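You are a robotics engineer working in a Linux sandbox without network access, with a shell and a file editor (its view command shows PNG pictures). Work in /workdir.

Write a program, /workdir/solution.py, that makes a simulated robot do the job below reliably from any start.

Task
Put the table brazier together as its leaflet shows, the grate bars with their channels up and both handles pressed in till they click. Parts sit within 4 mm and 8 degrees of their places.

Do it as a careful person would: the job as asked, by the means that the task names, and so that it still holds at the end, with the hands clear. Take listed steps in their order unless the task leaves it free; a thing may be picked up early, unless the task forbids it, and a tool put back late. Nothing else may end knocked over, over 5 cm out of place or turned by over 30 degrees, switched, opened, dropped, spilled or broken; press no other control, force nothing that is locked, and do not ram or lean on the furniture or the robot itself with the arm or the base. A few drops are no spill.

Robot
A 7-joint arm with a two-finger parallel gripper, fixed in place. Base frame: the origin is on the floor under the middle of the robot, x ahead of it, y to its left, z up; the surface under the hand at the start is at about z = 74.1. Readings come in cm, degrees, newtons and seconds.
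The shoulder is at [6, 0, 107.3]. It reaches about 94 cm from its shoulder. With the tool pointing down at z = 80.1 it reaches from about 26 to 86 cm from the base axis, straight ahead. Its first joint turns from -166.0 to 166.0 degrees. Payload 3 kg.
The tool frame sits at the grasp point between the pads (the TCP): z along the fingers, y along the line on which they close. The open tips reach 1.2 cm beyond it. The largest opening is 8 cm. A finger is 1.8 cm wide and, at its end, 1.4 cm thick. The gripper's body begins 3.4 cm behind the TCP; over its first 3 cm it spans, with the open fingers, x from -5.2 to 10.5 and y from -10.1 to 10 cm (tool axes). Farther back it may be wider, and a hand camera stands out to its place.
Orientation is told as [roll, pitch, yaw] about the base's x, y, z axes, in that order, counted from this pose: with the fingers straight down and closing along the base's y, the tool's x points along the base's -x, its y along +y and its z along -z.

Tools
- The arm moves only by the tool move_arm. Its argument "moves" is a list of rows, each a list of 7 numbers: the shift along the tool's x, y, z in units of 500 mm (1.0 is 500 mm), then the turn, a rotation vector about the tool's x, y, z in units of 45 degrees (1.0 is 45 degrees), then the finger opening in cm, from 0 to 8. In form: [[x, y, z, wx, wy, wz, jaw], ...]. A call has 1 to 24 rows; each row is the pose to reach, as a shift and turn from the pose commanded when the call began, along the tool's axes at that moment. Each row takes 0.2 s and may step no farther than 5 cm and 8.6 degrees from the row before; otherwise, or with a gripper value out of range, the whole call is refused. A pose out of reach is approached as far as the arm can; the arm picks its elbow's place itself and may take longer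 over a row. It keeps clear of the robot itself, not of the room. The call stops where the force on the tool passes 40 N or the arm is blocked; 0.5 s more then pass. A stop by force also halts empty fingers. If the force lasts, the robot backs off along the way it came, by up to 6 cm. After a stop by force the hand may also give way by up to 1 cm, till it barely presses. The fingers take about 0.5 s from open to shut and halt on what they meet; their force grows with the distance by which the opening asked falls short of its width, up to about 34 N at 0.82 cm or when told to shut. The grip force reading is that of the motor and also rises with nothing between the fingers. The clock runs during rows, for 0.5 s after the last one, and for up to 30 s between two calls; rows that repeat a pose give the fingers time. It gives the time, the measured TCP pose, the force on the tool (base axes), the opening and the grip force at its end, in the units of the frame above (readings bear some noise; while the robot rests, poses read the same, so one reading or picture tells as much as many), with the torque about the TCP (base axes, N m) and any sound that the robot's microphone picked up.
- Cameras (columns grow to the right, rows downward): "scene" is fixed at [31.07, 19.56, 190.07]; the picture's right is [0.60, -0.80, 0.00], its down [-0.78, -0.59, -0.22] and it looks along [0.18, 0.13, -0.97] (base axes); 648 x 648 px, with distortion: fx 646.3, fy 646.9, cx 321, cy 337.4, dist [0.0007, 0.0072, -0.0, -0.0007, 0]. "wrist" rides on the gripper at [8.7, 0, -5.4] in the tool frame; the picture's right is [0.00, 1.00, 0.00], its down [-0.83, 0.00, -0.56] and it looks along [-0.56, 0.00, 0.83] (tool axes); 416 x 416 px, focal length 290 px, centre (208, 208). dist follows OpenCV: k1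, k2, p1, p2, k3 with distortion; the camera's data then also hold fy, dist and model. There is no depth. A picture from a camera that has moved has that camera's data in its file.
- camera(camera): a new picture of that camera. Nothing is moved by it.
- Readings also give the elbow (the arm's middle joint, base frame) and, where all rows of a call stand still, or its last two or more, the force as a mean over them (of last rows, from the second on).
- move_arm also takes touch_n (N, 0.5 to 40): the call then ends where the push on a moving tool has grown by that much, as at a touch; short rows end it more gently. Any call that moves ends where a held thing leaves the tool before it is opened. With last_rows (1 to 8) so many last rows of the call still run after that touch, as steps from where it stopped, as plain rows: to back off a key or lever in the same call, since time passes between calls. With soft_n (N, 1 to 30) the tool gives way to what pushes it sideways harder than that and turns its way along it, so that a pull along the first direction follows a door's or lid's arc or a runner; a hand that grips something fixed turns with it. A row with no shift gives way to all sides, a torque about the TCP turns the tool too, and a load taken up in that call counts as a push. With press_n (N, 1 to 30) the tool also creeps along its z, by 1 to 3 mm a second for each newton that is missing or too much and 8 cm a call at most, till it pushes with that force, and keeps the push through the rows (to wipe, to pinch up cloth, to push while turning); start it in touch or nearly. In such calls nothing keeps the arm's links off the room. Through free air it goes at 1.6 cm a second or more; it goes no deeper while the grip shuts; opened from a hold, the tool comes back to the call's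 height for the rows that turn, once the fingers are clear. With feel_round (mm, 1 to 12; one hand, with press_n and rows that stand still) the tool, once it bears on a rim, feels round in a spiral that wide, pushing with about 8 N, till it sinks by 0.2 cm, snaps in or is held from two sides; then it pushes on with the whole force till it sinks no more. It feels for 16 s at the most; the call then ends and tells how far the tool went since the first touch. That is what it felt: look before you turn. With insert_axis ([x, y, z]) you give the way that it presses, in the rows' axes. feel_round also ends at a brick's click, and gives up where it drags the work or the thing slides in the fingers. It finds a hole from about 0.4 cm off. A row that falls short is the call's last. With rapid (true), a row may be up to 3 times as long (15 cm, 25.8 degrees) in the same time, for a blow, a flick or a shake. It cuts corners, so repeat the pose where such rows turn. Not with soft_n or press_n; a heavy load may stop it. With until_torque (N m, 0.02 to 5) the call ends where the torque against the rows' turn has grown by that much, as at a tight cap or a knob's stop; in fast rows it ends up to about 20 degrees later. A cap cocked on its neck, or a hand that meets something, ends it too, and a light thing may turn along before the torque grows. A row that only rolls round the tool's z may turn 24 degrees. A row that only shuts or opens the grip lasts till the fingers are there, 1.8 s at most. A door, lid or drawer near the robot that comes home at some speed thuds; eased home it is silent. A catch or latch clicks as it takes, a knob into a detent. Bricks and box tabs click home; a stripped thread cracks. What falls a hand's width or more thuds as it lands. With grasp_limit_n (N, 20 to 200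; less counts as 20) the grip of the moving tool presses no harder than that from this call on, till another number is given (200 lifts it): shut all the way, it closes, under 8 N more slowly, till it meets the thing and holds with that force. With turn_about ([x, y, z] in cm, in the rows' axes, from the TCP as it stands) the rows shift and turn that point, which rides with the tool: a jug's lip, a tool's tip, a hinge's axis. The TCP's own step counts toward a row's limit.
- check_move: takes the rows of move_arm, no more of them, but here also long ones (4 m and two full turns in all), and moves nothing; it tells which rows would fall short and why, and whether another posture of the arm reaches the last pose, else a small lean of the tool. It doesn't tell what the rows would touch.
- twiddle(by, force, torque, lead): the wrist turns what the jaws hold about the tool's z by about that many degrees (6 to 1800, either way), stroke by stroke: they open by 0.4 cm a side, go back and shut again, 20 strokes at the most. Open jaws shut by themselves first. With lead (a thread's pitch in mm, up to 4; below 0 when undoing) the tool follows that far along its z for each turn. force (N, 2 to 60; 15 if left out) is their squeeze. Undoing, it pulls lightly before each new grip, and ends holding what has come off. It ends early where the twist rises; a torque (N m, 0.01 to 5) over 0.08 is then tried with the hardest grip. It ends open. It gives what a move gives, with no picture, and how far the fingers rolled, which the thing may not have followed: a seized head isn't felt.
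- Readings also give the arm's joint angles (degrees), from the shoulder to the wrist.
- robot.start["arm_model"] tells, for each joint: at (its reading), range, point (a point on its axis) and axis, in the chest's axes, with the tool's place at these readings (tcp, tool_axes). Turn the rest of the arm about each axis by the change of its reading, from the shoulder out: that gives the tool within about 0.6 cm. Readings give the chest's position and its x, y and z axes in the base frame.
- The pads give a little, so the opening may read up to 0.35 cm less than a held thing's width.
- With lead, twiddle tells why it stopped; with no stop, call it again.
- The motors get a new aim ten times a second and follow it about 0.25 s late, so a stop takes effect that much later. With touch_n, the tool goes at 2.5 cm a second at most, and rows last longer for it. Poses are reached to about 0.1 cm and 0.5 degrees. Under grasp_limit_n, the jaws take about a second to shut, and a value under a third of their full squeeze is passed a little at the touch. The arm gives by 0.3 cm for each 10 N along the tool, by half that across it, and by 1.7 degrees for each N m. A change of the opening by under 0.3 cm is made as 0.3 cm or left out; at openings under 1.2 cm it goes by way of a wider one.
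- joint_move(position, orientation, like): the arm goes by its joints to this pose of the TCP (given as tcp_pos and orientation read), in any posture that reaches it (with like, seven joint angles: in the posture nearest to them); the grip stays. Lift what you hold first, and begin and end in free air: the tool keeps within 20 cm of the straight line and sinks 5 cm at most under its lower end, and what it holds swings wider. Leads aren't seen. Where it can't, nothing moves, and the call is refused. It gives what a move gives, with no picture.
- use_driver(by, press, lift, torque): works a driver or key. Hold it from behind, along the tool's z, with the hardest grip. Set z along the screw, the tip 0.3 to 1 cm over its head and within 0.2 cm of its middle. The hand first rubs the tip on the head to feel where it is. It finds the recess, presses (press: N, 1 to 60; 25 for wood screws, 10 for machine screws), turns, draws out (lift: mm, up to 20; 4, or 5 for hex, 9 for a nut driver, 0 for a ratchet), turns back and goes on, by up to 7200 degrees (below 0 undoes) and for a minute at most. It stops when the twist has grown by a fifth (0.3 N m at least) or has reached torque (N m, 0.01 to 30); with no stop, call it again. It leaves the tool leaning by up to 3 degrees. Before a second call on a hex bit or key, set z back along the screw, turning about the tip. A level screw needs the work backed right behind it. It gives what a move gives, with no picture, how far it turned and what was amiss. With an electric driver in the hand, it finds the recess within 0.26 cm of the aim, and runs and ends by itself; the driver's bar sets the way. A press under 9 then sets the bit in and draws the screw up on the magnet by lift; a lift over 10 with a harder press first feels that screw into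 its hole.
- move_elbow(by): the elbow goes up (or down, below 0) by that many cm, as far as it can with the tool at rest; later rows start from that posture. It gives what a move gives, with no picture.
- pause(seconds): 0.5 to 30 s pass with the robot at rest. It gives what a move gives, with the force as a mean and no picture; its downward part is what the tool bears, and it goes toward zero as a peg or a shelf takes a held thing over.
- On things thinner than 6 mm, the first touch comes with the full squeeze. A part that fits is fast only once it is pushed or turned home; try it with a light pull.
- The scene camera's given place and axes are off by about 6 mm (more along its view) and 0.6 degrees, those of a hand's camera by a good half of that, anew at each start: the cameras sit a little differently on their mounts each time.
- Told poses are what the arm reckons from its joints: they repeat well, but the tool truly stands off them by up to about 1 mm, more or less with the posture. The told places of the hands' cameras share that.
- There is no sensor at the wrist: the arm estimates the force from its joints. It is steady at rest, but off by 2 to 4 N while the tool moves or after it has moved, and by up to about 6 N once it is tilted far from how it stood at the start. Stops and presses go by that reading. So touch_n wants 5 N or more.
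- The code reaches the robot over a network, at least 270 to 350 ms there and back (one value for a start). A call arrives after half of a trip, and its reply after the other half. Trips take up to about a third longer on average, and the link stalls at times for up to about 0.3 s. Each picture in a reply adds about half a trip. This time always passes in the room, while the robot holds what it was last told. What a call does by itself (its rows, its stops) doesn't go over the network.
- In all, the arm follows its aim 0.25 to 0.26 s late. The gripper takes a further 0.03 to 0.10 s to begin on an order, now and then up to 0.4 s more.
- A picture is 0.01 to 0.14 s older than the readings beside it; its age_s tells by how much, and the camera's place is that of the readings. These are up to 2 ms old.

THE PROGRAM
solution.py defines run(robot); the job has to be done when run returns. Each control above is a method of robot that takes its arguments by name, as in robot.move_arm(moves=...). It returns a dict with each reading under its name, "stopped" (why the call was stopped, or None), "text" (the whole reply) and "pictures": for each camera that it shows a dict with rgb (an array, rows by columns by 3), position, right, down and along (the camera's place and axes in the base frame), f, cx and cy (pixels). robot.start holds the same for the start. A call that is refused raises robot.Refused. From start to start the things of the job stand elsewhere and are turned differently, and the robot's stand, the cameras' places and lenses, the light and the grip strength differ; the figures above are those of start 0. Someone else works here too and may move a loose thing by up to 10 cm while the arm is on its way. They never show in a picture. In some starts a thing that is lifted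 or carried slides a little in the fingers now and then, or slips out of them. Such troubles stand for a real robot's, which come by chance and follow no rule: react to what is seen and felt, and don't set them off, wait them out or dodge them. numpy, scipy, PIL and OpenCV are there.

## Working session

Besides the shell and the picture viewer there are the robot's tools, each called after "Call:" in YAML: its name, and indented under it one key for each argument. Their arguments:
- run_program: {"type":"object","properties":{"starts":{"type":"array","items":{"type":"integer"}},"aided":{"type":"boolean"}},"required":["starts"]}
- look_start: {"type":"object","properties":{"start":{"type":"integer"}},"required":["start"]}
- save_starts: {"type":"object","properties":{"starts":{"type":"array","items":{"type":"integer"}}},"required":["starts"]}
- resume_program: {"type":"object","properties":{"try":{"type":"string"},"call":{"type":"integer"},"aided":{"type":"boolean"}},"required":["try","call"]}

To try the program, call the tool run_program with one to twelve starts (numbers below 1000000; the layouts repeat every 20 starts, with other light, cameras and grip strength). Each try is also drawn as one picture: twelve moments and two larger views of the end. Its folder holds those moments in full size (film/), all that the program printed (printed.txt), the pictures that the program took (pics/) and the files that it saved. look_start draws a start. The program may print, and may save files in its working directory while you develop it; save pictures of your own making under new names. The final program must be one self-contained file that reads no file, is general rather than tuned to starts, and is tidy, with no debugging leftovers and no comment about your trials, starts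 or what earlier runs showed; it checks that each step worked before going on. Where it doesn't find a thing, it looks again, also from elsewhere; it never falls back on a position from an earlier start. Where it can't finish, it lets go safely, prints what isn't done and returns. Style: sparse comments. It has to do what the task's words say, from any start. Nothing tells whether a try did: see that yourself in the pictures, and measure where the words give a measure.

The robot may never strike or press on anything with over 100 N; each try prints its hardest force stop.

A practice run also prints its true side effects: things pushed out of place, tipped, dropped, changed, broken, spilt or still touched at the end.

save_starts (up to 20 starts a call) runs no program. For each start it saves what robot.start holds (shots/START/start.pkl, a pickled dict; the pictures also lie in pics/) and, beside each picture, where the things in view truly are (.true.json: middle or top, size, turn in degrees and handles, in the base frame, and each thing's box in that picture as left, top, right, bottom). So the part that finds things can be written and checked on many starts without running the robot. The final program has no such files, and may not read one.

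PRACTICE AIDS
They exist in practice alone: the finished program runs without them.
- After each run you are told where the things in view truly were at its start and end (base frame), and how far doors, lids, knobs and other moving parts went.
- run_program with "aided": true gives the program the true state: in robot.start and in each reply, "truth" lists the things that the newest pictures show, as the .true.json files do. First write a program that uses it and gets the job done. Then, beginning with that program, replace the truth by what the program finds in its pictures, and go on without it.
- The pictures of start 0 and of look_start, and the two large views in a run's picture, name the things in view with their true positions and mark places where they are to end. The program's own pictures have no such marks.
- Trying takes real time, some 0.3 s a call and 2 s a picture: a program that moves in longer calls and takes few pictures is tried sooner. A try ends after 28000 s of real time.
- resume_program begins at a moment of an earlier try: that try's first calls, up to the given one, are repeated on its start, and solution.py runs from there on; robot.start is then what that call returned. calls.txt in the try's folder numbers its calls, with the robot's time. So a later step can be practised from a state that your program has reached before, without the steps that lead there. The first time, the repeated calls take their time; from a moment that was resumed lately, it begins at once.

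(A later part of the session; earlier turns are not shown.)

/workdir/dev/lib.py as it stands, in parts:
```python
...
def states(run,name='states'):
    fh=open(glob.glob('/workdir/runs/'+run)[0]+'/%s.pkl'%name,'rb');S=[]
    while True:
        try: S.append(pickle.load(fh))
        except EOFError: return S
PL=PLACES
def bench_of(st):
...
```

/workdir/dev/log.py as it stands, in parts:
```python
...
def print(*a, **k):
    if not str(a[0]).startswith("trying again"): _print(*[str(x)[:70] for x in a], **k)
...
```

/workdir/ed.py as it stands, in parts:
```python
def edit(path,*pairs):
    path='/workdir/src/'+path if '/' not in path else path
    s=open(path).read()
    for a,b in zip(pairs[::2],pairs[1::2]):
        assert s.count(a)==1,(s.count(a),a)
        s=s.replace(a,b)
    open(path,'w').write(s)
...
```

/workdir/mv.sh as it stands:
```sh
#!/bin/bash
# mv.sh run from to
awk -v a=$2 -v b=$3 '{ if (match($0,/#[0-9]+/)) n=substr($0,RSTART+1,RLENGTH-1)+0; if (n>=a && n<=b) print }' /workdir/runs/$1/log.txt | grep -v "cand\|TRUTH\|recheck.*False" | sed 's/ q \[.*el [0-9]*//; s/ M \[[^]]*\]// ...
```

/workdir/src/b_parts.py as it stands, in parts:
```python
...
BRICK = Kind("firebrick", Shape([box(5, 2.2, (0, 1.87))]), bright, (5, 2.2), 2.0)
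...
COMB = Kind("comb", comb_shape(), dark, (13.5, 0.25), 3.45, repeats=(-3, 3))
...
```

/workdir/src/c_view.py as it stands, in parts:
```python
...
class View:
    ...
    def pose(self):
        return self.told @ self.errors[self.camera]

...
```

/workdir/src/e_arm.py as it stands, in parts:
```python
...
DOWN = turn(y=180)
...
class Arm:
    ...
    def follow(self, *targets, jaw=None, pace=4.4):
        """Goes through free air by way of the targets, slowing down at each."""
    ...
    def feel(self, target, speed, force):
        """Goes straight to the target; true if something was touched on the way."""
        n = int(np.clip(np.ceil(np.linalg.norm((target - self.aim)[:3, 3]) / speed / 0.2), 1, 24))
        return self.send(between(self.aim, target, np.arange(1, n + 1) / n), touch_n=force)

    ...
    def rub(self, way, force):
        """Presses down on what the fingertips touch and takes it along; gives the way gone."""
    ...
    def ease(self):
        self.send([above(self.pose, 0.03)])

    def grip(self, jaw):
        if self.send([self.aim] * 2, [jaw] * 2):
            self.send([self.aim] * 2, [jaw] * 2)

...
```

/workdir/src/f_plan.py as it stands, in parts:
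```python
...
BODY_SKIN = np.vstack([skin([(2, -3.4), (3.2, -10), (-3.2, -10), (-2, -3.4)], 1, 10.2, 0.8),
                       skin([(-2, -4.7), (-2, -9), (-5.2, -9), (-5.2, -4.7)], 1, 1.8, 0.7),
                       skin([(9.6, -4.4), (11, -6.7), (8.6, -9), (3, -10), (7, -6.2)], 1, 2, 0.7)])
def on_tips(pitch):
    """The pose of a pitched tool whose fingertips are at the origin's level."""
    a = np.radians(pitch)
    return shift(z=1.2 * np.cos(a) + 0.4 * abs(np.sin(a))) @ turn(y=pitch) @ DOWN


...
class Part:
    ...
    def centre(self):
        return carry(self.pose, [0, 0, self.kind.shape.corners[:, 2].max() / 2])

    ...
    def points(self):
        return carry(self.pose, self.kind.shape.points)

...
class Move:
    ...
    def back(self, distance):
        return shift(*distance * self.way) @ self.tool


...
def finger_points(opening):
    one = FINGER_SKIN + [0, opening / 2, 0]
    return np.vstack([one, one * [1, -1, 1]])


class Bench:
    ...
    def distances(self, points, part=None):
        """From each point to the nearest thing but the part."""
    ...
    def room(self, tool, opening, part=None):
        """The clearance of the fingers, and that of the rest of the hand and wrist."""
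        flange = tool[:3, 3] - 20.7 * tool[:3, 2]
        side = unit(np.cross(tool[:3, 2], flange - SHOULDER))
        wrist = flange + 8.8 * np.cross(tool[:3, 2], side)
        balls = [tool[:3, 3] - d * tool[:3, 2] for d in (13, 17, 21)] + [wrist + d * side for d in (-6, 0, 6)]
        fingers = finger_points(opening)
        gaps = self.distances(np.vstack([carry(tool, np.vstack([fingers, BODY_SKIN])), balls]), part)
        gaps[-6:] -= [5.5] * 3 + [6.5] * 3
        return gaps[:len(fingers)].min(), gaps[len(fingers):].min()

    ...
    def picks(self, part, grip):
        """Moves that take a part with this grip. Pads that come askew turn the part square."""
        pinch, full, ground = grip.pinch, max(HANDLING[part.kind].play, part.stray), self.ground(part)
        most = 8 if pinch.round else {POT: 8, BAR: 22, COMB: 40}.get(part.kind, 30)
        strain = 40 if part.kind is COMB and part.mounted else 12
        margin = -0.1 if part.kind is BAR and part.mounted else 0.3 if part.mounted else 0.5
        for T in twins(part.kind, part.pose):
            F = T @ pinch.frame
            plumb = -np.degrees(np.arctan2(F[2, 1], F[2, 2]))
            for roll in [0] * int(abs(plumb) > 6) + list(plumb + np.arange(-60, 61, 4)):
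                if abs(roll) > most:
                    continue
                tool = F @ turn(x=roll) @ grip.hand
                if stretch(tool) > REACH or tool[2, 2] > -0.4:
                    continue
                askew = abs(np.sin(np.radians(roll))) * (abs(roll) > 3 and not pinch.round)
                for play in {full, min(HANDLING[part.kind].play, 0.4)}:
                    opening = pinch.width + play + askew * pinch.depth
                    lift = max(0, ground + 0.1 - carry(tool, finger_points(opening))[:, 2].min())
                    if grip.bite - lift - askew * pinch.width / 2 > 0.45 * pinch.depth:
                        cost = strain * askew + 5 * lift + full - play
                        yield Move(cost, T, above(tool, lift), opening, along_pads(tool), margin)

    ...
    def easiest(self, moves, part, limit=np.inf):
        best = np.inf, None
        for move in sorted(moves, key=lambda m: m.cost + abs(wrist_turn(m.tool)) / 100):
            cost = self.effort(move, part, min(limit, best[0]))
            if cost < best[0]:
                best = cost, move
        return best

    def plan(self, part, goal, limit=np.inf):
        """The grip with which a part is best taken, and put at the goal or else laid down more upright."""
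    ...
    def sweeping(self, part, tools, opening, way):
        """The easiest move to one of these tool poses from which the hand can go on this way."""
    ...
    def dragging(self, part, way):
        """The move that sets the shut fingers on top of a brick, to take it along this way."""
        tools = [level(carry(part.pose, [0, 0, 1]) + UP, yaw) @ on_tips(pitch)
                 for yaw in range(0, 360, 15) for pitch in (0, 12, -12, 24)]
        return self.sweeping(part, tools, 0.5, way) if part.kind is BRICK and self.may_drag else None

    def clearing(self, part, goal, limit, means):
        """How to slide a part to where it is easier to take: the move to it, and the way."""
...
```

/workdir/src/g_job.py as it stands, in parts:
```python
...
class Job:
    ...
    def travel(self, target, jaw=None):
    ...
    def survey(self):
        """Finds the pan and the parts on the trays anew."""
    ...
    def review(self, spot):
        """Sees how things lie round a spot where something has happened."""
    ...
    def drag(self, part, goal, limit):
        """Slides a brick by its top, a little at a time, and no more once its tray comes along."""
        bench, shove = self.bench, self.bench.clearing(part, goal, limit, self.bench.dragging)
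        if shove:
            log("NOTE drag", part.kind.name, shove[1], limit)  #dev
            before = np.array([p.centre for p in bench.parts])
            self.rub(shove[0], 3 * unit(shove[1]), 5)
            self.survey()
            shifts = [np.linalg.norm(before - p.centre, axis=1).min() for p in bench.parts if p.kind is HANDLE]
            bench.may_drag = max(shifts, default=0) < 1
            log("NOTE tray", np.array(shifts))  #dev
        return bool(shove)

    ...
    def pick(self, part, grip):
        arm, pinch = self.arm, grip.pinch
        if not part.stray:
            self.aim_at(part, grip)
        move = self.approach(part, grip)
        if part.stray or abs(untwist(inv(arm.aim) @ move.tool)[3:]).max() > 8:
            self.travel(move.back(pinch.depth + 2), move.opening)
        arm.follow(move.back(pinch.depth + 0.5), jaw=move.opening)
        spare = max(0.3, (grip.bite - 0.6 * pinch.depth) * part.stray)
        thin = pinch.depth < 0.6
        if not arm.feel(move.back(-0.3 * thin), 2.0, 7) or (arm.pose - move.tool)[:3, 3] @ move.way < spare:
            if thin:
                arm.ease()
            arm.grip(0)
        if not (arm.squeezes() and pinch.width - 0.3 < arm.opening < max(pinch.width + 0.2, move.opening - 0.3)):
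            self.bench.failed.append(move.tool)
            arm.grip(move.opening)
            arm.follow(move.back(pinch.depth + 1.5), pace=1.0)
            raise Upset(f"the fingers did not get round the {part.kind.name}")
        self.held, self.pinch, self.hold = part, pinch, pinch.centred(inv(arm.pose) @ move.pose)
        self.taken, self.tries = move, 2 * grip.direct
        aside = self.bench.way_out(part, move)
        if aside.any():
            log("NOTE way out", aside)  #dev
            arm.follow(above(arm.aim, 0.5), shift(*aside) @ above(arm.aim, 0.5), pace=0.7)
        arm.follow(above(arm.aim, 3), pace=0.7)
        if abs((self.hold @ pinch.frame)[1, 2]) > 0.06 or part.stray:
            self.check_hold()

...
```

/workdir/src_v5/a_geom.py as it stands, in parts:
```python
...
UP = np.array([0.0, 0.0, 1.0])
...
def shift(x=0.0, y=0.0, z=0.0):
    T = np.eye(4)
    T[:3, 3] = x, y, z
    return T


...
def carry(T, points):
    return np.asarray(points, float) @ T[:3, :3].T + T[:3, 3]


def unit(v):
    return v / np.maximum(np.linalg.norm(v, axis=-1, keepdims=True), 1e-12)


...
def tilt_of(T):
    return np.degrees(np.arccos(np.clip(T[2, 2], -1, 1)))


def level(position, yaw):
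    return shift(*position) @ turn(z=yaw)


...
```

```bash
cd /workdir && cat src/e_arm.py; cat show.py; cat dev/lib.py; cat t46.py
```

```text
# ---------------------------------------------------------------- the arm

DOWN = turn(y=180)
SHOULDER = np.array([6.0, 0.0, 107.3])
REACH = 71.2


class Mishap(Exception):
    """A step did not go as planned."""


class Upset(Mishap):
    """Things near the hand may have moved."""


class Slip(Upset):
    """The part has left the fingers."""


class Stuck(Mishap):
    """The arm can't get there in its present posture."""


def azimuth(point):
    return np.degrees(np.arctan2(point[1] - SHOULDER[1], point[0] - SHOULDER[0]))


def from_flange(T):
    return (SHOULDER - T[:3, 3]) @ T[:3, :3] + [0, 0, 20.7]


def wrist_turn(T):
    """How far the last joint is from the middle of its range."""
    x, y, _ = from_flange(T)
    return wrap(np.degrees(np.arctan2(y, x)) - 45)


def stretch(T):
    """The distance from the shoulder to the wrist."""
    x, y, z = from_flange(T)
    return np.hypot(z, np.hypot(x, y) - 8.8)


def heading_of(T):
    """The tool's turn about the plumb line, counted on as the wrist winds."""
    R = T @ DOWN
    guess = wrist_turn(T) + azimuth(T[:3, 3]) + 45
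    return guess + wrap(np.degrees(np.arctan2(R[1, 0] - R[0, 1], R[0, 0] + R[1, 1])) - guess)


def between(A, B, shares):
    """Tool poses on the way from A to B, turning the way that the wrist allows."""
    a, b = (np.r_[T[:3, 3], heading_of(T), untwist(turn(z=-heading_of(T)) @ T @ DOWN)[3:]] for T in (A, B))
    return [level(v[:3], v[3]) @ turn(*v[4:]) @ DOWN for v in (a + t * (b - a) for t in shares)]


def looking(target, yaw, slant, distance):
    """The tool pose whose camera looks at a point, heading `yaw` and `slant` off the plumb line."""
    camera = level(target, yaw) @ turn(y=34.2 - slant) @ DOWN @ shift(*-MOUNT[:3, 3]) @ MOUNT
    return camera @ shift(z=-distance) @ inv(MOUNT)


class Arm:
    def __init__(self, robot):
        self.robot, self.jaw, self.heard = robot, 8.0, ""
        self.note(robot.start)
        self.aim = self.pose

    def note(self, reading):
        self.reading, self.opening = reading, reading["opening"]
        self.heard += str(reading.get("heard") or "")
        self.force = np.array(reading.get("mean force", reading["force"]))
        self.pose = shift(*reading["tcp_pos"])
        self.pose[:3, :3] = Rotation.from_euler("xyz", reading["orientation"], degrees=True).as_matrix()
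        self.pose = self.pose @ DOWN

    def send(self, poses, jaws=None, **options):
        back = inv(self.aim)
        rows = [[*map(float, untwist(back @ T) / [50, 50, 50, 45, 45, 45]), float(jaw)]
                for T, jaw in zip(poses, jaws or [self.jaw] * len(poses))]
        self.note(self.robot.move_arm(moves=rows, **options))
        self.jaw = rows[-1][6]
        miss = untwist(inv(poses[-1]) @ self.pose)
        stopped = self.reading["stopped"]
        log_move(self, len(rows), miss, options)  #dev
        # Joint friction leaves small misses; making up for more than half of one overshoots.
        self.aim = self.pose if stopped or np.linalg.norm(miss[:3]) > 1 else poses[-1] @ twist(miss / 2)
        if stopped and "left the tool" in stopped:
            raise Slip("the part slipped out of the fingers")
        if np.linalg.norm(miss / [1, 1, 1, 5, 5, 5]) > 0.4 and any("out of reach" in key for key in self.reading):
            raise Stuck("the arm fell short")
        return stopped

    def follow(self, *targets, jaw=None, pace=4.4):
        """Goes through free air by way of the targets, slowing down at each."""
        self.jaw = self.jaw if jaw is None else jaw
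        rows, last = [], self.aim
        for target in targets:
            way = between(last, target, np.linspace(0, 1, 5))
            step = untwist(inv(way[0]) @ way[1]) * 4
            need = max(np.linalg.norm(step[:3]) / pace, np.linalg.norm(step[3:]) / 8)
            speeds = np.r_[0.35, 0.7, np.ones(max(0, int(np.ceil(need - 2)))), 0.7, 0.35] if need > 0.2 else [1]
            leg = between(last, target, np.cumsum(speeds) / np.sum(speeds))
            if rows and len(rows[-1]) + len(leg) <= 24:
                rows[-1] += leg
            else:
                rows += [leg[i:i + 24] for i in range(0, len(leg), 24)]
            last = target
        for call in rows:
            if self.send(call):
                raise Upset("the hand met something on its way")

    def feel(self, target, speed, force):
        """Goes straight to the target; true if something was touched on the way."""
        n = int(np.clip(np.ceil(np.linalg.norm((target - self.aim)[:3, 3]) / speed / 0.2), 1, 24))
        return self.send(between(self.aim, target, np.arange(1, n + 1) / n), touch_n=force)

    def unwind(self, top):
        """Goes up to free air in front of the robot, and into the plain posture with the elbow up."""
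        heading = azimuth(self.pose[:3, 3])
        home = level([*SHOULDER[:2], top + 4], heading) @ shift(44) @ DOWN
        with contextlib.suppress(self.robot.Refused):
            self.note(self.robot.move_elbow(by=15))
        for target in (above(self.aim, top - self.aim[2, 3]), home):
            with contextlib.suppress(Stuck):
                self.follow(target, pace=3)
        if self.pose[2, 3] > top - 1:
            with contextlib.suppress(self.robot.Refused):
                self.note(self.robot.joint_move(position=home[:3, 3].tolist(), orientation=[0, 0, heading],
                                                like=[heading, -5, 0, 143, 0, 42, 0]))
        self.aim = self.pose

    def rub(self, way, force):
        """Presses down on what the fingertips touch and takes it along; gives the way gone."""
        start = self.pose
        for _ in range(3):
            left = way - (self.aim - start)[:3, 3] * [1, 1, 0]
            steps = np.r_[np.zeros(4), np.linspace(0, 1, 20)]
            if not self.send([shift(*t * left) @ self.aim for t in steps], press_n=force):
                break
        self.aim = self.pose
        return (self.pose - start)[:3, 3] * [1, 1, 0]

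    def wriggle(self):
        """Feels round, pressing lightly downward, till what is held sinks in."""
        self.send([self.aim] * 3, press_n=8, feel_round=2, insert_axis=[float(c) for c in -self.aim[2, :3]])
        self.aim = self.pose

    def ease(self):
        self.send([above(self.pose, 0.03)])

    def grip(self, jaw):
        if self.send([self.aim] * 2, [jaw] * 2):
            self.send([self.aim] * 2, [jaw] * 2)

    def squeezes(self):
        return self.jaw == 0 and self.opening > 0.2 and self.reading["grip_force"] > 5
exec(open('/workdir/dev/lib.py').read())
from PIL import Image
K={k.name:k for k in (PAN,*KIT,*STANDS.values())}
def pic(d,n,err,opening=8):
    calls=[int(l.split()[0]) for l in open(d+'/calls.txt') if l.rstrip().endswith('camera')]
    fs=sorted(glob.glob(f'{d}/pics/*.png'),key=lambda f:int(f.split('/')[-1].split('_')[0]))
    f=fs[calls.index(n)-len(calls)];j=json.load(open(f[:-3]+'json'));j['rgb']=np.array(Image.open(f).convert('RGB'));return View(j,f[:-4].split('_')[-1],err,opening)
def records(d):
    out=[]
    with open(d+'/fits.pkl','rb') as f:
        while True:
            try: out.append(pickle.load(f))
            except EOFError: return out
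def unpack(d,r): return K[r['kind']],[pic(d,n,r['errors'],o) for n,o in r['views']],[(K[n].shape,T) for n,T in r['screens']]
if __name__=='__main__':
    ims=[]
    for a in sys.argv[1:]:
        if '_' in a: d=glob.glob('/workdir/runs/'+a)[0];R=records(d);continue
        a=str(max(int(l.split()[0]) for l in open(d+'/calls.txt') if l.rstrip().endswith('camera') and int(l.split()[0])<=int(a)));rs=[r for r in R if r['n']==int(a)]
        if not rs: ims.append(overlay(pic(d,int(a),R[0]['errors']),[],416,text=a));continue
        k,vs,sc=unpack(d,rs[-1])
        ims.append(overlay(vs[-1],[(K[r['kind']].shape,r['pose'],(0,255,0) if r['tag']!='pan' else (255,0,255)) for r in rs],416,text=a))
    sheet(ims,n=min(3,len(ims)))
import glob,pickle,json,sys,time
for f in sorted(glob.glob('/workdir/src/*.py')): exec(compile(open(f).read(),f,'exec'))
np.set_printoptions(precision=2,suppress=True,linewidth=200)
def truth(s):
    seen={}
    for c in('scene','wrist'):
        for t in json.load(open(f'/workdir/shots/{s}/pics/000_{c}.true.json'))['things']: seen[(t['name'],tuple(t['centre']))]=t
    return list(seen.values())
def overlay(v,items,S=832,bx=None,screens=(),g=.7,text=''):
    x0,y0,w=bx or (0,0,v.size[0]);k=S/w
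    im=cv2.resize((255*(v.rgb[y0:y0+w,x0:x0+w]/255.)**g).astype(np.uint8),(S,S),interpolation=cv2.INTER_CUBIC)
    for it in items:
        e=Edges(v,it[0],it[1],[s for s in screens if s[1] is not it[1]])
        if len(e):
            for p in e.trace(it[1])[1]: cv2.circle(im,tuple(int(x) for x in ((p+.5-[x0,y0])*k-.5)*16),14,it[2] if len(it)>2 else (0,255,0),-1,cv2.LINE_AA,4)
    cv2.putText(im,text,(4,16),0,.55,(255,255,0),2)
    return im
def sheet(ims,out='/workdir/v/a.png',n=3):
    ims=list(ims)+[0*ims[0]]*(-len(ims)%n)
    cv2.imwrite(out,np.vstack([np.hstack(ims[i:i+n]) for i in range(0,len(ims),n)])[...,::-1])
def log(*a): print(*[round(float(x), 2) if isinstance(x, (float, np.floating)) else x for x in a])
def load(d):
    st,pics=pickle.load(open(f'/workdir/{d}/pics.pkl','rb'));err={'scene':np.eye(4),'wrist':np.eye(4)};V={};tr={}
    for tag,cam,p,o,t in pics:
        V.setdefault(tag,[]).append(View(p,cam,err,o))
        for x in t or []: tr[(x['name'],tuple(x['centre']))]=x
    return st,V,err,list(tr.values())
def states(run,name='states'):
    fh=open(glob.glob('/workdir/runs/'+run)[0]+'/%s.pkl'%name,'rb');S=[]
    while True:
        try: S.append(pickle.load(fh))
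        except EOFError: return S
PL=PLACES
def bench_of(st):
    K={k.name:k for k in (*KIT,*STANDS.values())};b=Bench(st['frame'],st['leaflets']);b.pan.pose=st['pan']
    b.homes=[T for n,T in st.get('homes',()) if n=='firebrick']
    b.set_back=st.get('set_back',0.)
    b.stands=[Part(K[n],T) for n,T in st['rails']]
    for n,T,place,*more in st['parts']:
        b.parts.append(Part(K[n],T,*more));b.parts[-1].place=next((p for p in PL if p.name==place),None)
    return b
exec(open('dev/lib.py').read())
st=[s for s in states('037_start81') if s['n']==262][-1];b=bench_of(st)
c=next(p for p in b.parts if p.stray);P=inv(b.pan.pose)
print(b.in_front(c),b.tray_pull(COMB),b.before_leaflets(b.pan.points).min())
m,w=b.pan_push(6.5);print(untwist(m.tool@DOWN),w,stretch(shift(*w)@m.tool))
b.move_pan(b.pan.pose@shift(y=6.5));m,w=b.pan_push(-6.5);print(untwist(m.tool@DOWN),w)
for roll in(0,-7.2,7.2):
    c0=c.pose;c.pose=c0@shift(*COMB.middle)@turn(x=roll)@shift(*-COMB.middle);t=time.time()
    goal=b.pan.pose@PL[7].pose;r=b.plan(c,goal);print(tilt_of(c.pose),r[0],time.time()-t)
    if r[1]:
        g=r[1];m=b.easiest(b.lays(b.rests(c,goal),g.hold,g.pinch),c)[1];print(g.awkward,untwist(inv(b.pan.pose)@m.pose),m.cost)
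    c.pose=c0
print([(round(a,1),carry(inv(b.pan.pose),T[:3,3]).round().tolist()) for a,T in b.rests(c,goal)[-4:]])
for run in sorted(glob.glob('runs/03[67]*')):
    st=next(s for s in states(run[5:]) if sum(p[2] is not None for p in s['parts'])==6);b=bench_of(st)
    r=b.pan_push(min(6.5,b.before_leaflets(b.pan.points).min()-1));c=next(p for p in b.parts if p.kind is COMB)
    print(run[9:],r and (round(tilt_of(r[0].tool@DOWN)),round(wrist_turn(r[0].tool))),[round(b.outlook(c,tipped(COMB,b.pan.pose@l,90),b.pan.pose@PL[6].pose)) for l in LEDGES],end='; ')
```

```bash
cd /workdir && export OMP_NUM_THREADS=1 && python3 show.py 039_start54 149 151 153 155 157 173
```

```text
(no output)
```

View /workdir/v/a.png

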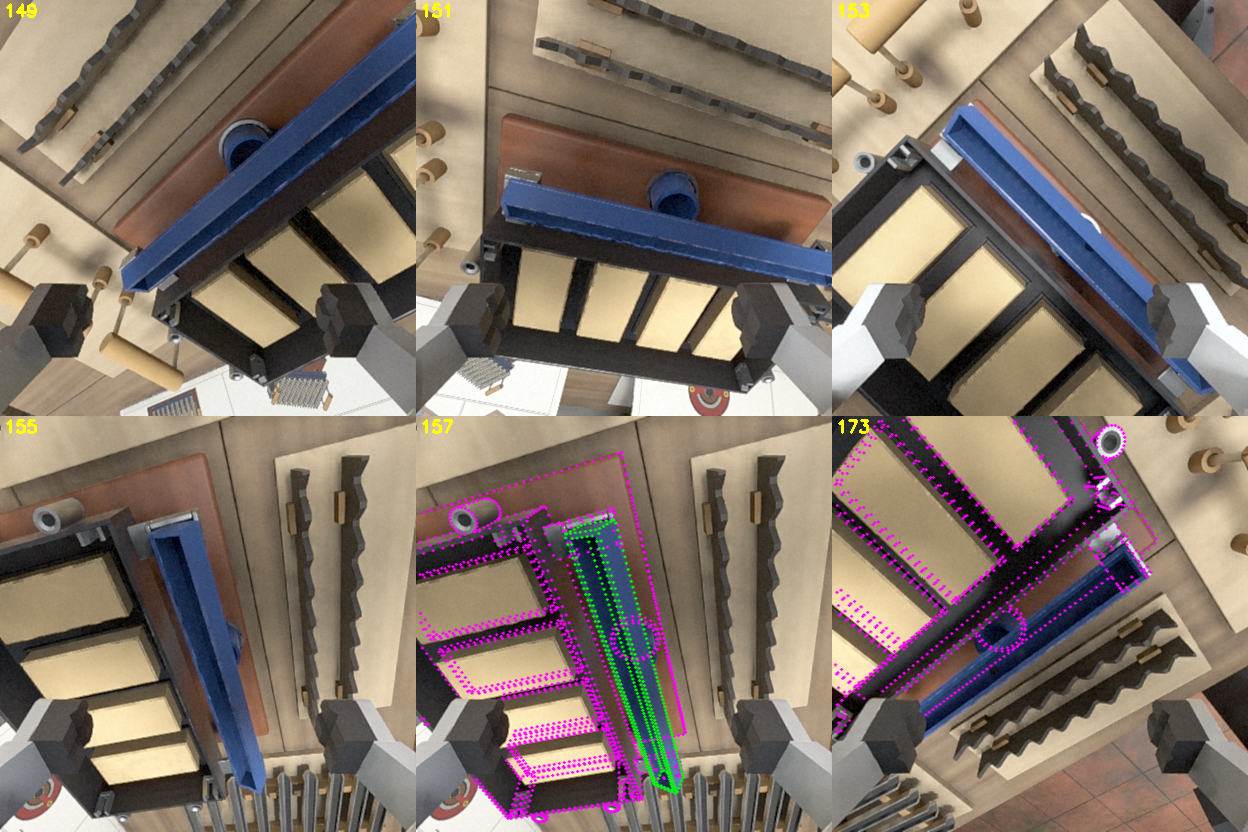

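```bash
cd /workdir && grep -n "NOTE\|MISHAP\|=====\|^plan\|lean" runs/039_start47/log.txt | sed 's/  */ /g' | sed -n '/comb 1/,$p' | cut -c1-110 | grep -v "NOTE review\|NOTE sign" | head -90; ./mv.sh '039*47' 368 384
```

```text
274:===== comb 1
275:NOTE pull comb [-6.43 -0.65 -0. ] 0.0
280:NOTE survey
281:NOTE unwind
334:plan 0.6 [0. 0.] [-1.5 0.25 -0. ]
335: lean 0.02 wrist 28.67 24.25 1.7 [0.9 2.71]
338: lean 0.01 wrist 28.68 24.26 1.7 [0.88 2.7 ]
341: lean 0.05 wrist 28.68 24.26 1.7 [0.89 2.7 ]
348:NOTE DROP comb [ 1. -12. 13.]
349:MISHAP the part slipped out of the fingers
365:NOTE found 1.12 [ -1. -13. 0.] 88 
373:===== comb 1
374:NOTE slide pan 6.5 0.0
386:NOTE pan went [-0.06 6.21 -0. 0. -0. 0.07]
398:NOTE push comb [-1.49 -0.16 0. ] inf 0.0
416:plan 21.16 [-90. 0.] [-1.5 0.99 -0. ]
417: lean 0.04 wrist 32.92 33.45 3.87 [0.4 0.34]
423:MISHAP the fingers did not get round the comb
436:===== comb 1
437:plan 21.75 [-90. 0.] [ 1.5 0.99 -0. ]
438: lean 0.04 wrist 28.84 34.15 3.87 [0.4 0.34]
444:MISHAP the fingers did not get round the comb
457:===== comb 1
458:plan 0.61 [0. 0.] [-1.5 0.25 -0. ]
459: lean 0.14 wrist 30.53 27.7 1.7 [1.84 5.57]
462: lean 0.06 wrist 30.44 27.71 1.7 [1.82 5.56]
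465: lean 0.02 wrist 30.39 27.72 1.7 [1.79 5.54]
472:NOTE DROP comb [ 1. 7. 15.]
473:MISHAP the part slipped out of the fingers
483:NOTE unwind
491:NOTE found 1.25 [-0. 5. 9.] 88 
496:===== comb 1
497:plan 19.44 [-90. 0.] [-1.5 0.99 -0. ]
498: lean 6.1 wrist 40.98 55.48 3.87 [0.38 2.57]
506:NOTE lay [-14. 2. 10.] 90 lean 0
529:NOTE found 1.12 [-15. 2. 10.] 88 
538:===== comb 1
539:plan 13.83 [0. 0.] [-1.5 0.25 -0. ]
540: lean 52.0 wrist -73.62 65.74 2.83 [0.81 0.7 ]
563:===== comb 2
564:plan 19.85 [-90. 0.] [ 4.5 0.99 -0. ]
575:===== comb 2
576:plan 19.85 [-90. 0.] [ 4.5 0.99 -0. ]
577: lean 0.04 wrist 24.91 35.03 4.67 [0.4 1.01]
585:NOTE lay [-14. 2. 10.] 90 lean 9
587:MISHAP the part slipped out of the fingers
602:NOTE found 1.42 [ -9. -15. 0.] 88 
614:===== comb 2
615:MISHAP the hand can't get at the comb
632:===== comb 2
633:MISHAP the hand can't get at the comb
651:===== comb 2
652:MISHAP the hand can't get at the comb
670:===== comb 2
671:MISHAP the hand can't get at the comb
689:===== comb 2
690:MISHAP the hand can't get at the comb
 mv#368 t896.1 n8 [46.62 16.8 94.43] [0.1 32.3 50.3] F [0.1 0.8 -1.1] jaw 8.0 7.99 0.0 
 mv#370 t899.1 n8 [43.25 8.37 93.87] [-0.2 4.2 80. ] F [-1. 1.3 -0.3] jaw 8.0 7.99 0.1 
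 mv#372 t902.7 n11 [47.72 11.78 94.19] [0.4 9.4 145.6] F [-0.6 1. -2.5] jaw 8.0 7.99 0.2 
NOTE review
 #373 pan pan moved [-0.02 0.03 0. -0. -0. 0.06] support 0.59 err [0.06 0.07 0.04] tilt 0.0 0
 recheck comb 0.9 86.62 True None
===== comb 2
plan 19.85 [-90. 0.] [4.5 0.99 -0. ]
 lean 0.04 wrist 24.91 35.03 4.67 [0.4 1.01]
 mv#374 t911.5 n14 [43.79 18.58 78.21] [0.3 -0.1 95.8] F [-0.2 0.3 -0.6] jaw 4.67 4.69 0.1 
 mv#375 t913.1 n4 [43.77 18.59 76.75] [-0.2 -0.3 96.3] F [-0.8 1. -1.5] jaw 4.67 4.69 0.1 
 mv#376 t915.0 n4 [43.81 18.6 75.73] [-0.2 -0.3 96.3] F [-0.8 1.2 0. ] jaw 4.67 4.69 0.1 {'touch_n': 7} stopped in row 4: touch
 mv#377 t916.1 n1 [43.81 18.6 75.73] [-0.2 -0.3 96.3] F [-0.6 0.9 -1. ] jaw 4.67 4.69 0.1 
 mv#378 t917.6 n2 [43.82 18.6 75.74] [0.2 -0.1 95.9] F [-1.4 0.5 -1.1] jaw 0.0 3.41 41.2 
 mv#379 t919.8 n7 [43.84 18.65 78.75] [0. 0.1 95.9] F [-0.4 0.7 -4. ] jaw 0.0 3.41 41.1 
 #380 hold comb moved [0.07 -0.74 0.03 -0.04 0.16 9.12] support 0.77 err [-0.01 0.05 0.12] tilt 89.96 88
NOTE lay [-14. 2. 10.] 90 lean 9
 mv#381 t925.1 n23 [52.51 24.72 90.75] [0.1 4.8 143.7] F [-0.6 0. -1.7] jaw 0.0 0.0 28.1 stopped in row 13: the held thing left the tool; the commanded pose is 
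MISHAP the part slipped out of the fingers
 mv#382 t930.7 n24 [49.76 26.46 94.49] [-0.1 4.3 -31.8] F [-1.6 -0.7 -1.4] jaw 8.0 8.01 0.0 
 mv#384 t934.2 n10 [49.2 22.95 94.32] [0. 2.3 28. ] F [-0.3 1.4 -1.1] jaw 8.0 8.01 0.0 
```

```bash
cd /workdir && export OMP_NUM_THREADS=1 && ./mv.sh '039*47' 234 262 | grep -v "jaw 8.0"; python3 show.py 039_start47 236 252 373 380 387 391
```

```text
NOTE review
 #237 pan pan moved [0.02 -0.01 0. -0. 0. 0.02] support 0.58 err [0.05 0.04 0.04] tilt 0.0 0
 recheck comb 0.93 91.45 True None
NOTE push comb [-1.49 -0.16 0. ] inf 0.0
 mv#238 t599.3 n24 [48.74 14.54 79.73] [-0.1 0.1 5.9] F [-0.7 1.6 -0.6] jaw 4.0 4.0 0.0 
 mv#239 t602.2 n10 [48.8 14.59 75.76] [-0.1 0.1 5.9] F [-1.3 -0.1 -0.4] jaw 4.0 4.0 0.0 {'touch_n': 6} 
 mv#240 t603.8 n4 [46.91 14.39 75.79] [-0.1 0. 6. ] F [0.1 0.7 -1.1] jaw 4.0 4.0 0.4 {'touch_n': 10} 
 mv#241 t604.9 n1 [47.23 14.35 75.76] [-0.1 0.1 5.9] F [-0.5 0. -1.5] jaw 4.0 4.0 0.0 
 mv#242 t607.2 n7 [47.27 14.37 79.74] [-0.1 0.1 5.9] F [-1.2 0.3 -1.4] jaw 4.0 4.0 0.1 
 mv#243 t608.9 n4 [47.22 14.33 88.52] [-0.1 -0.2 6. ] F [-1.7 1. -2.5] jaw 4.0 4.0 0.0 
NOTE review
 #253 pan pan moved [-0.01 0. 0. -0. -0. 0.06] support 0.58 err [0.04 0.04 0.04] tilt 0.0 0
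 recheck comb 0.9 86.51 True None
plan 21.16 [-90. 0.] [-1.5 0.99 -0. ]
 lean 0.04 wrist 32.92 33.45 3.87 [0.4 0.34]
 mv#254 t634.2 n14 [44.47 12.64 78.15] [-0.2 -0.2 96. ] F [-0.7 0.3 -0.1] jaw 3.87 3.92 0.1 
 mv#255 t635.9 n4 [44.43 12.63 76.69] [-0.2 -0.2 96. ] F [-0.7 1.1 -0.6] jaw 3.87 3.92 0.1 
 mv#256 t637.5 n4 [44.44 12.65 76.21] [0.1 0. 96. ] F [-1.5 0.4 1.2] jaw 3.87 3.92 0.0 {'touch_n': 7} stopped in row 4: touch
 mv#257 t638.7 n2 [44.44 12.64 76.22] [0.2 0. 95.9] F [-0.9 0.8 -1.1] jaw 3.87 3.92 0.1 
 mv#258 t640.4 n4 [44.47 12.63 77.69] [0.2 0. 95.9] F [-0.4 0.6 -2.4] jaw 3.87 3.92 0.0 
MISHAP the fingers did not get round the comb
 mv#259 t642.3 n5 [44.41 12.59 88.48] [0. 0. 96.3] F [-1.1 0.9 -2.4] jaw 3.87 3.92 0.0 
```

View /workdir/v/a.png

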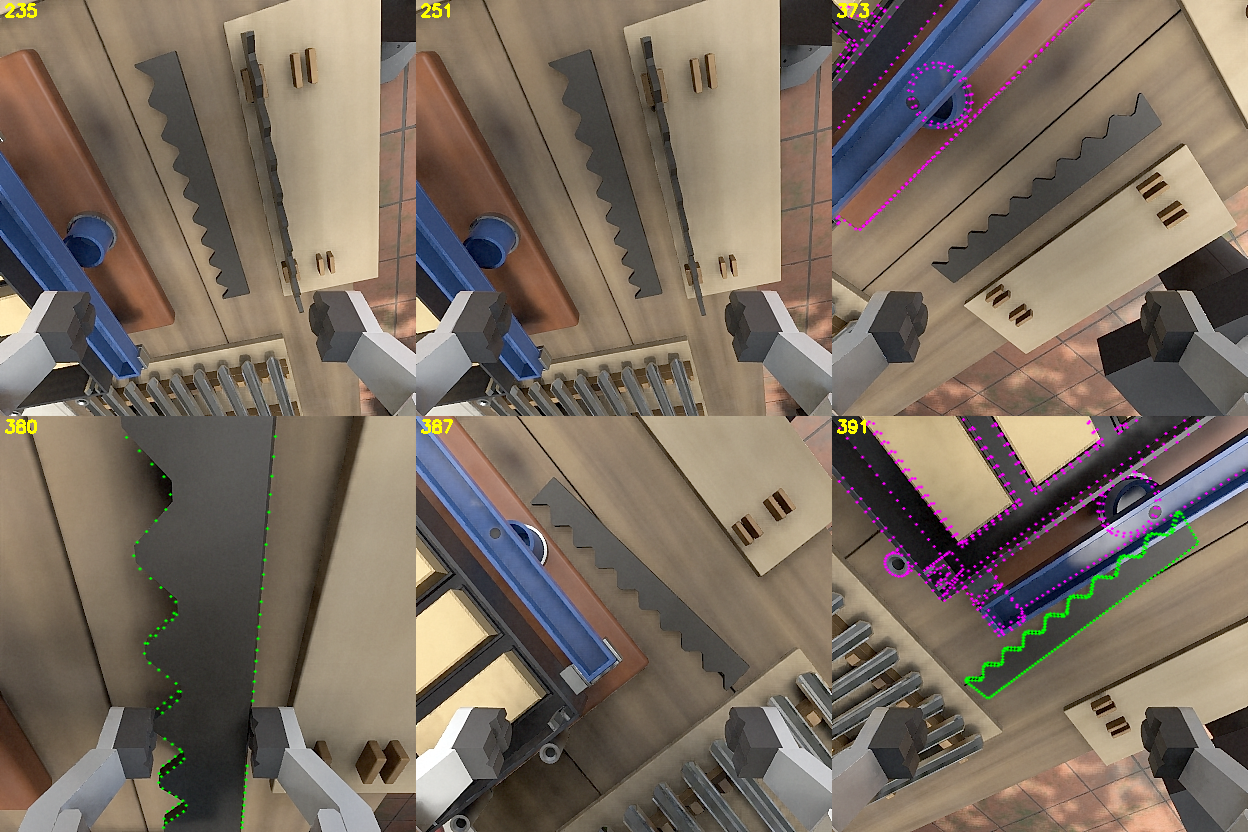

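```bash
cd /workdir && grep -n "stopped in" runs/039_start42/log.txt | grep -v "changed by as much" | sed 's/ q \[.*el [0-9]*//; s/  */ /g' | cut -c1-260; grep -n "NOTE\|MISHAP\|=====\|^plan\|lean" runs/039_start42/log.txt | sed 's/  */ /g' | sed -n '/comb 1/,$p' | cut -c1-110 | grep -v "NOTE review\|NOTE sign" | head -60
```

```text
460: mv#256 t640.3 n10 [47.86 14.84 79.53] [-22.9 0. 93.7] miss [-0.03 -0.43 -3.74 -1.1 0.03 -0.02] F [-0.6 2.5 4.9] M [ 0.03 -0.03 0.03] jaw 2.47 2.48 0.1 {'touch_n': 7} stopped in row 2: the force on the tool passed its limit at 56 N (the {'stops so far': '1
484: mv#275 t710.1 n4 [47.99 11.79 79.52] [-24. 0.2 93.9] miss [ 0.02 -0.37 -1.36 0. 0.13 -0.28] F [-0.4 0.6 -0.4] M [ 0.01 0.01 -0.01] jaw 2.47 2.42 0.1 stopped in row 4: the force on the tool passed its limit at 40 N (the {'stops so far': '2, the hardest at 
347:===== comb 1
348:NOTE pull comb [-4.56 -0.33 -0. ] 0.0
353:NOTE survey
405:plan 0.6 [0. 0.] [-1.5 0.25 -0. ]
406: lean 0.02 wrist 25.57 32.01 1.7 [0.91 2.73]
409: lean 0.05 wrist 25.6 32.02 1.7 [0.9 2.73]
412: lean 0.28 wrist 25.73 31.99 1.7 [0.89 2.69]
419:NOTE DROP comb [ 2. -16. 13.]
420:MISHAP the part slipped out of the fingers
435:NOTE found 1.38 [ 0. -17. 2.] 0 
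442:===== comb 1
443:plan 25.34 [0. 0.] [-1.5 0.25 -0. ]
455:===== comb 1
456:plan 25.3 [0. 0.] [-1.5 0.25 -0. ]
457: lean 24.0 wrist 21.16 33.3 2.47 [-0.25 0.66]
463:MISHAP the fingers did not get round the comb
477:===== comb 1
478:plan 25.89 [0. 0.] [-4.5 0.25 -0. ]
479: lean 24.0 wrist 26.63 32.62 2.47 [-0.25 0.78]
480:NOTE unwind
485:MISHAP the hand met something on its way
505:NOTE found 1.34 [ 1. -20. 3.] 8 
506:NOTE unsure comb True
507:===== comb 1
508:plan 8.4 [0. 0.] [-4.5 0.25 -0. ]
509: lean 0.09 wrist 31.28 34.92 1.16 [0.18 0.78]
532:===== comb 2
533:plan 11.2 [0. 0.] [ 1.5 0.7 -0. ]
544:===== comb 2
545:plan 11.2 [0. 0.] [ 1.5 0.7 -0. ]
546: lean 24.0 wrist 16.11 33.82 1.67 [0.57 0.98]
```

```bash
cd /workdir && export OMP_NUM_THREADS=1 && sed -n 456,464p runs/039_start42/log.txt | cut -c1-330; python3 show.py 039_start42 243 247 251 253 284 286
```

```text
plan 25.3 [0. 0.] [-1.5   0.25 -0.  ]
   lean 24.0 wrist 21.16 33.3 2.47 [-0.25  0.66]
   mv#254 t637.5 n14 [47.44 14.8  79.53] [-23.9  -0.1  93.7] miss [-0.02 -0.05 -0.01 -0.1  -0.07  0.02] F [-1.5 -1.1 -0.6] M [ 0.13 -0.03  0.12] jaw 2.47 2.5 0.1 q [ 60  28 -41 157 -24 -23 -43] el 132   
   mv#255 t639.2 n4 [47.78 14.8  79.36] [-23.4  -0.2  93.6] miss [ 0.   -0.29 -1.22 -0.6  -0.12  0.15] F [-8.9 -3.3 32.4] M [-0.32  0.44  0.1 ] jaw 2.47 2.4 0.0 q [ 58  28 -40 156 -26 -22 -43] el 132   
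   mv#256 t640.3 n10 [47.86 14.84 79.53] [-22.9   0.   93.7] miss [-0.03 -0.43 -3.74 -1.1   0.03 -0.02] F [-0.6  2.5  4.9] M [ 0.03 -0.03  0.03] jaw 2.47 2.48 0.1 q [ 58  27 -40 156 -26 -21 -43] el 132 {'touch_n': 7} stopped in row 2: the force on the tool passed its limit at 56 N (the  {'stops so far': '1, the hardest at 56 N'}
   mv#257 t641.5 n2 [47.86 14.84 79.54] [-23.3  -0.2  93.7] miss [ 0.   -0.   -0.01  0.4  -0.18  0.08] F [-0.2 -1.7  8.9] M [0.06 0.09 0.12] jaw 2.47 2.45 0.0 q [ 58  27 -40 156 -26 -22 -43] el 132   {'stops so far': '1, the hardest at 56 N'}
   mv#258 t643.2 n4 [47.64 14.85 79.55] [-23.8  -0.2  93.7] miss [-0.05 -0.24 -0.45 -0.2  -0.16  0.06] F [-0.9 -0.4 22.3] M [-0.06  0.47 -0.05] jaw 2.47 2.38 0.0 q [ 59  28 -41 156 -25 -23 -43] el 132   {'stops so far': '1, the hardest at 56 N'}
MISHAP the fingers did not get round the comb
   mv#259 t644.8 n4 [47.51 14.82 86.77] [-23.9  -0.2  93.7] miss [-0.    0.27  0.32 -0.   -0.08  0.03] F [-0.4  0.2  0.2] M [-0.08  0.04 -0.17] jaw 2.47 2.5 0.0 q [ 81  11 -63 161 -20 -10 -52] el 138   {'stops so far': '1, the hardest at 56 N'}
```

View /workdir/v/a.png

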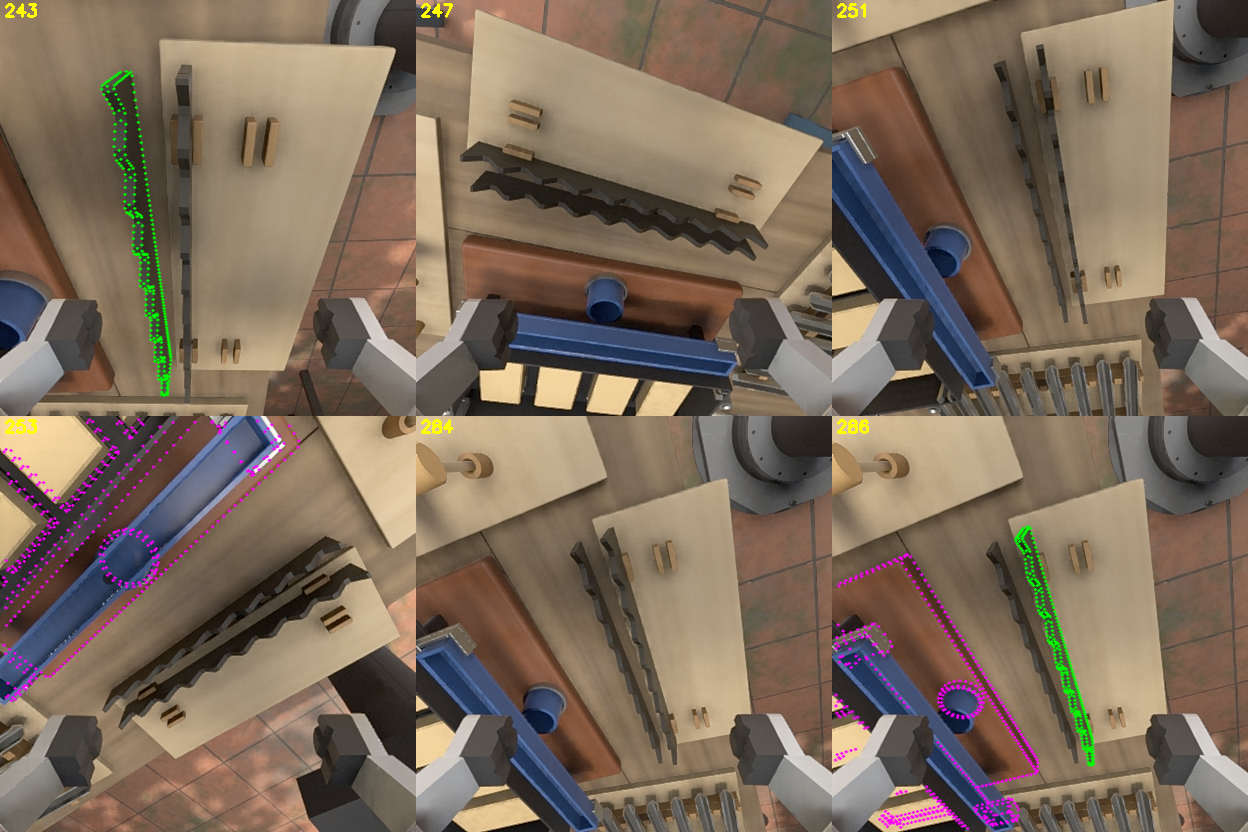

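```bash
cd /workdir && export OMP_NUM_THREADS=1 && cp -r src src_v6 && cat ed.py && python3 - <<'E'
from ed import *
edit('f_plan',
'''        fingers = finger_points(opening)
        gaps = self.distances(np.vstack([carry(tool, np.vstack([fingers, BODY_SKIN])), balls]), part)
        gaps[-6:] -= [5.5] * 3 + [6.5] * 3
''','''        cores = list(itertools.product((-0.2, 0.2), (-opening / 2 - 0.72, opening / 2 + 0.72), (0, 0.5)))
        fingers = np.vstack([cores, finger_points(opening)])
        gaps = self.distances(np.vstack([carry(tool, np.vstack([fingers, BODY_SKIN])), balls]), part)
        gaps[:len(cores)] -= 0.7
        gaps[-6:] -= [5.5] * 3 + [6.5] * 3
''',
'''opening = pinch.width + play + askew * pinch.depth''','''opening = pinch.width * np.sqrt(1 - askew ** 2) + askew * pinch.depth + play''',
'''        """The move that sets the shut fingers on top of a brick, to take it along this way."""
        tools = [level(carry(part.pose, [0, 0, 1]) + UP, yaw) @ on_tips(pitch)
                 for yaw in range(0, 360, 15) for pitch in (0, 12, -12, 24)]
        return self.sweeping(part, tools, 0.5, way) if part.kind is BRICK and self.may_drag else None
''','''        """The move that sets the shut fingers on top of a flat part, to take it along this way."""
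        heights = part.points[:, 2]
        if not self.may_drag or np.ptp(heights) > {BRICK: 2.6, COMB: 1.5}.get(part.kind, 0):
            return None
        tools = [level([*part.centre[:2], heights.max() + 0.1], yaw) @ on_tips(pitch)
                 for yaw in range(0, 360, 15) for pitch in (0, 12, -12, 24, -24, 36)]
        return self.sweeping(part, tools, 0.5, way)
''')
edit('g_job',
'''        """Slides a brick by its top, a little at a time, and no more once its tray comes along."""''',
'''        """Slides a part by its top, a little at a time, and no more once its tray comes along."""''',
'''            self.rub(shove[0], 3 * unit(shove[1]), 5)
            self.survey()
''','''            part.pose = shift(*self.rub(shove[0], 3 * unit(shove[1]), 5)) @ part.pose
            if part.stray:
                self.review(part.centre)
            self.survey()
''',
'''            self.travel(move.back(pinch.depth + 2), move.opening)
        arm.follow(move.back(pinch.depth + 0.5), jaw=move.opening)
        spare = max(0.3, (grip.bite - 0.6 * pinch.depth) * part.stray)
        thin = pinch.depth < 0.6
        if not arm.feel(move.back(-0.3 * thin), 2.0, 7) or (arm.pose - move.tool)[:3, 3] @ move.way < spare:
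            if thin:
                arm.ease()
            arm.grip(0)
''','''            self.travel(move.back(pinch.depth + 2 + part.stray), move.opening)
        if not part.stray:
            arm.follow(move.back(pinch.depth + 0.5), jaw=move.opening)
        spare = max(0.3, (grip.bite - 0.6 * pinch.depth) * part.stray)
        thin = pinch.depth < 0.6
        for wider in (0, 0.5)[:1 + part.stray]:
            if wider:
                arm.follow(shift(*0.6 * move.way) @ arm.aim, pace=1.0)
                arm.grip(move.opening + wider)
            if not arm.feel(move.back(-0.3 * thin), 2.0, 7) or (arm.pose - move.tool)[:3, 3] @ move.way < spare:
                if thin:
                    arm.ease()
                arm.grip(0)
                break
''',
'''            arm.grip(move.opening)
            arm.follow(move.back(pinch.depth + 1.5), pace=1.0)
''','''            arm.grip(max(arm.jaw, move.opening))
            arm.follow(move.back(pinch.depth + 3), pace=1.0)
''')
E
cat > t48.py <<'E'
exec(open('dev/lib.py').read())
for run,n,pl in (('039_start54',157,5),('039_start42',253,6),('039_start47',397,7)):
    st=[s for s in states(run) if s['n']<=n+3][-1];b=bench_of(st)
    c=next(p for p in b.parts if p.stray);goal=b.pan.pose@PL[pl].pose;t=time.time()
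    r=b.plan(c,goal);print(run,st['n'],r[0],time.time()-t)
    if r[1]:
        m=b.easiest(b.picks(c,r[1]),c)[1];print(r[1].awkward,r[1].direct,tilt_of(m.tool@DOWN),m.opening,b.room(m.tool,m.opening,c))
    else:
        for means in (b.pushing,b.dragging):
            s=b.clearing(c,goal,r[0],means);print(s and (tilt_of(s[0].tool@DOWN),s[1]),time.time()-t)
E
python3 t48.py
```

```text
def edit(path,*pairs):
    path='/workdir/src/'+path if '/' not in path else path
    s=open(path).read()
    for a,b in zip(pairs[::2],pairs[1::2]):
        assert s.count(a)==1,(s.count(a),a)
        s=s.replace(a,b)
    open(path,'w').write(s)
def block(path,start,end,new):
    path='/workdir/src/'+path if '/' not in path else path
    s=open(path).read();i=s.index(start);j=s.index(end,i+1) if end else len(s)
    open(path,'w').write(s[:i]+new+s[j:])
039_start54 157 16.972474307926674 19.609029531478882
False True 0.03536499415087207 4.07376161654379 (np.float64(-0.016367287314990264), np.float64(3.388640162442278))
039_start42 253 25.304472809507136 41.82111620903015
False True 24.000018529213648 2.467555222041821 (np.float64(-0.24938777239506038), np.float64(0.6563983802947848))
039_start47 397 inf 1.8916761875152588
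None 8.23720097541809
None 8.57669448852539Traceback (most recent call last):
  File "<stdin>", line 2, in <module>
  File "/workdir/ed.py", line 3, in edit
    s=open(path).read()
      ~~~~^^^^^^
FileNotFoundError: [Errno 2] No such file or directory: '/workdir/src/f_plan'
```

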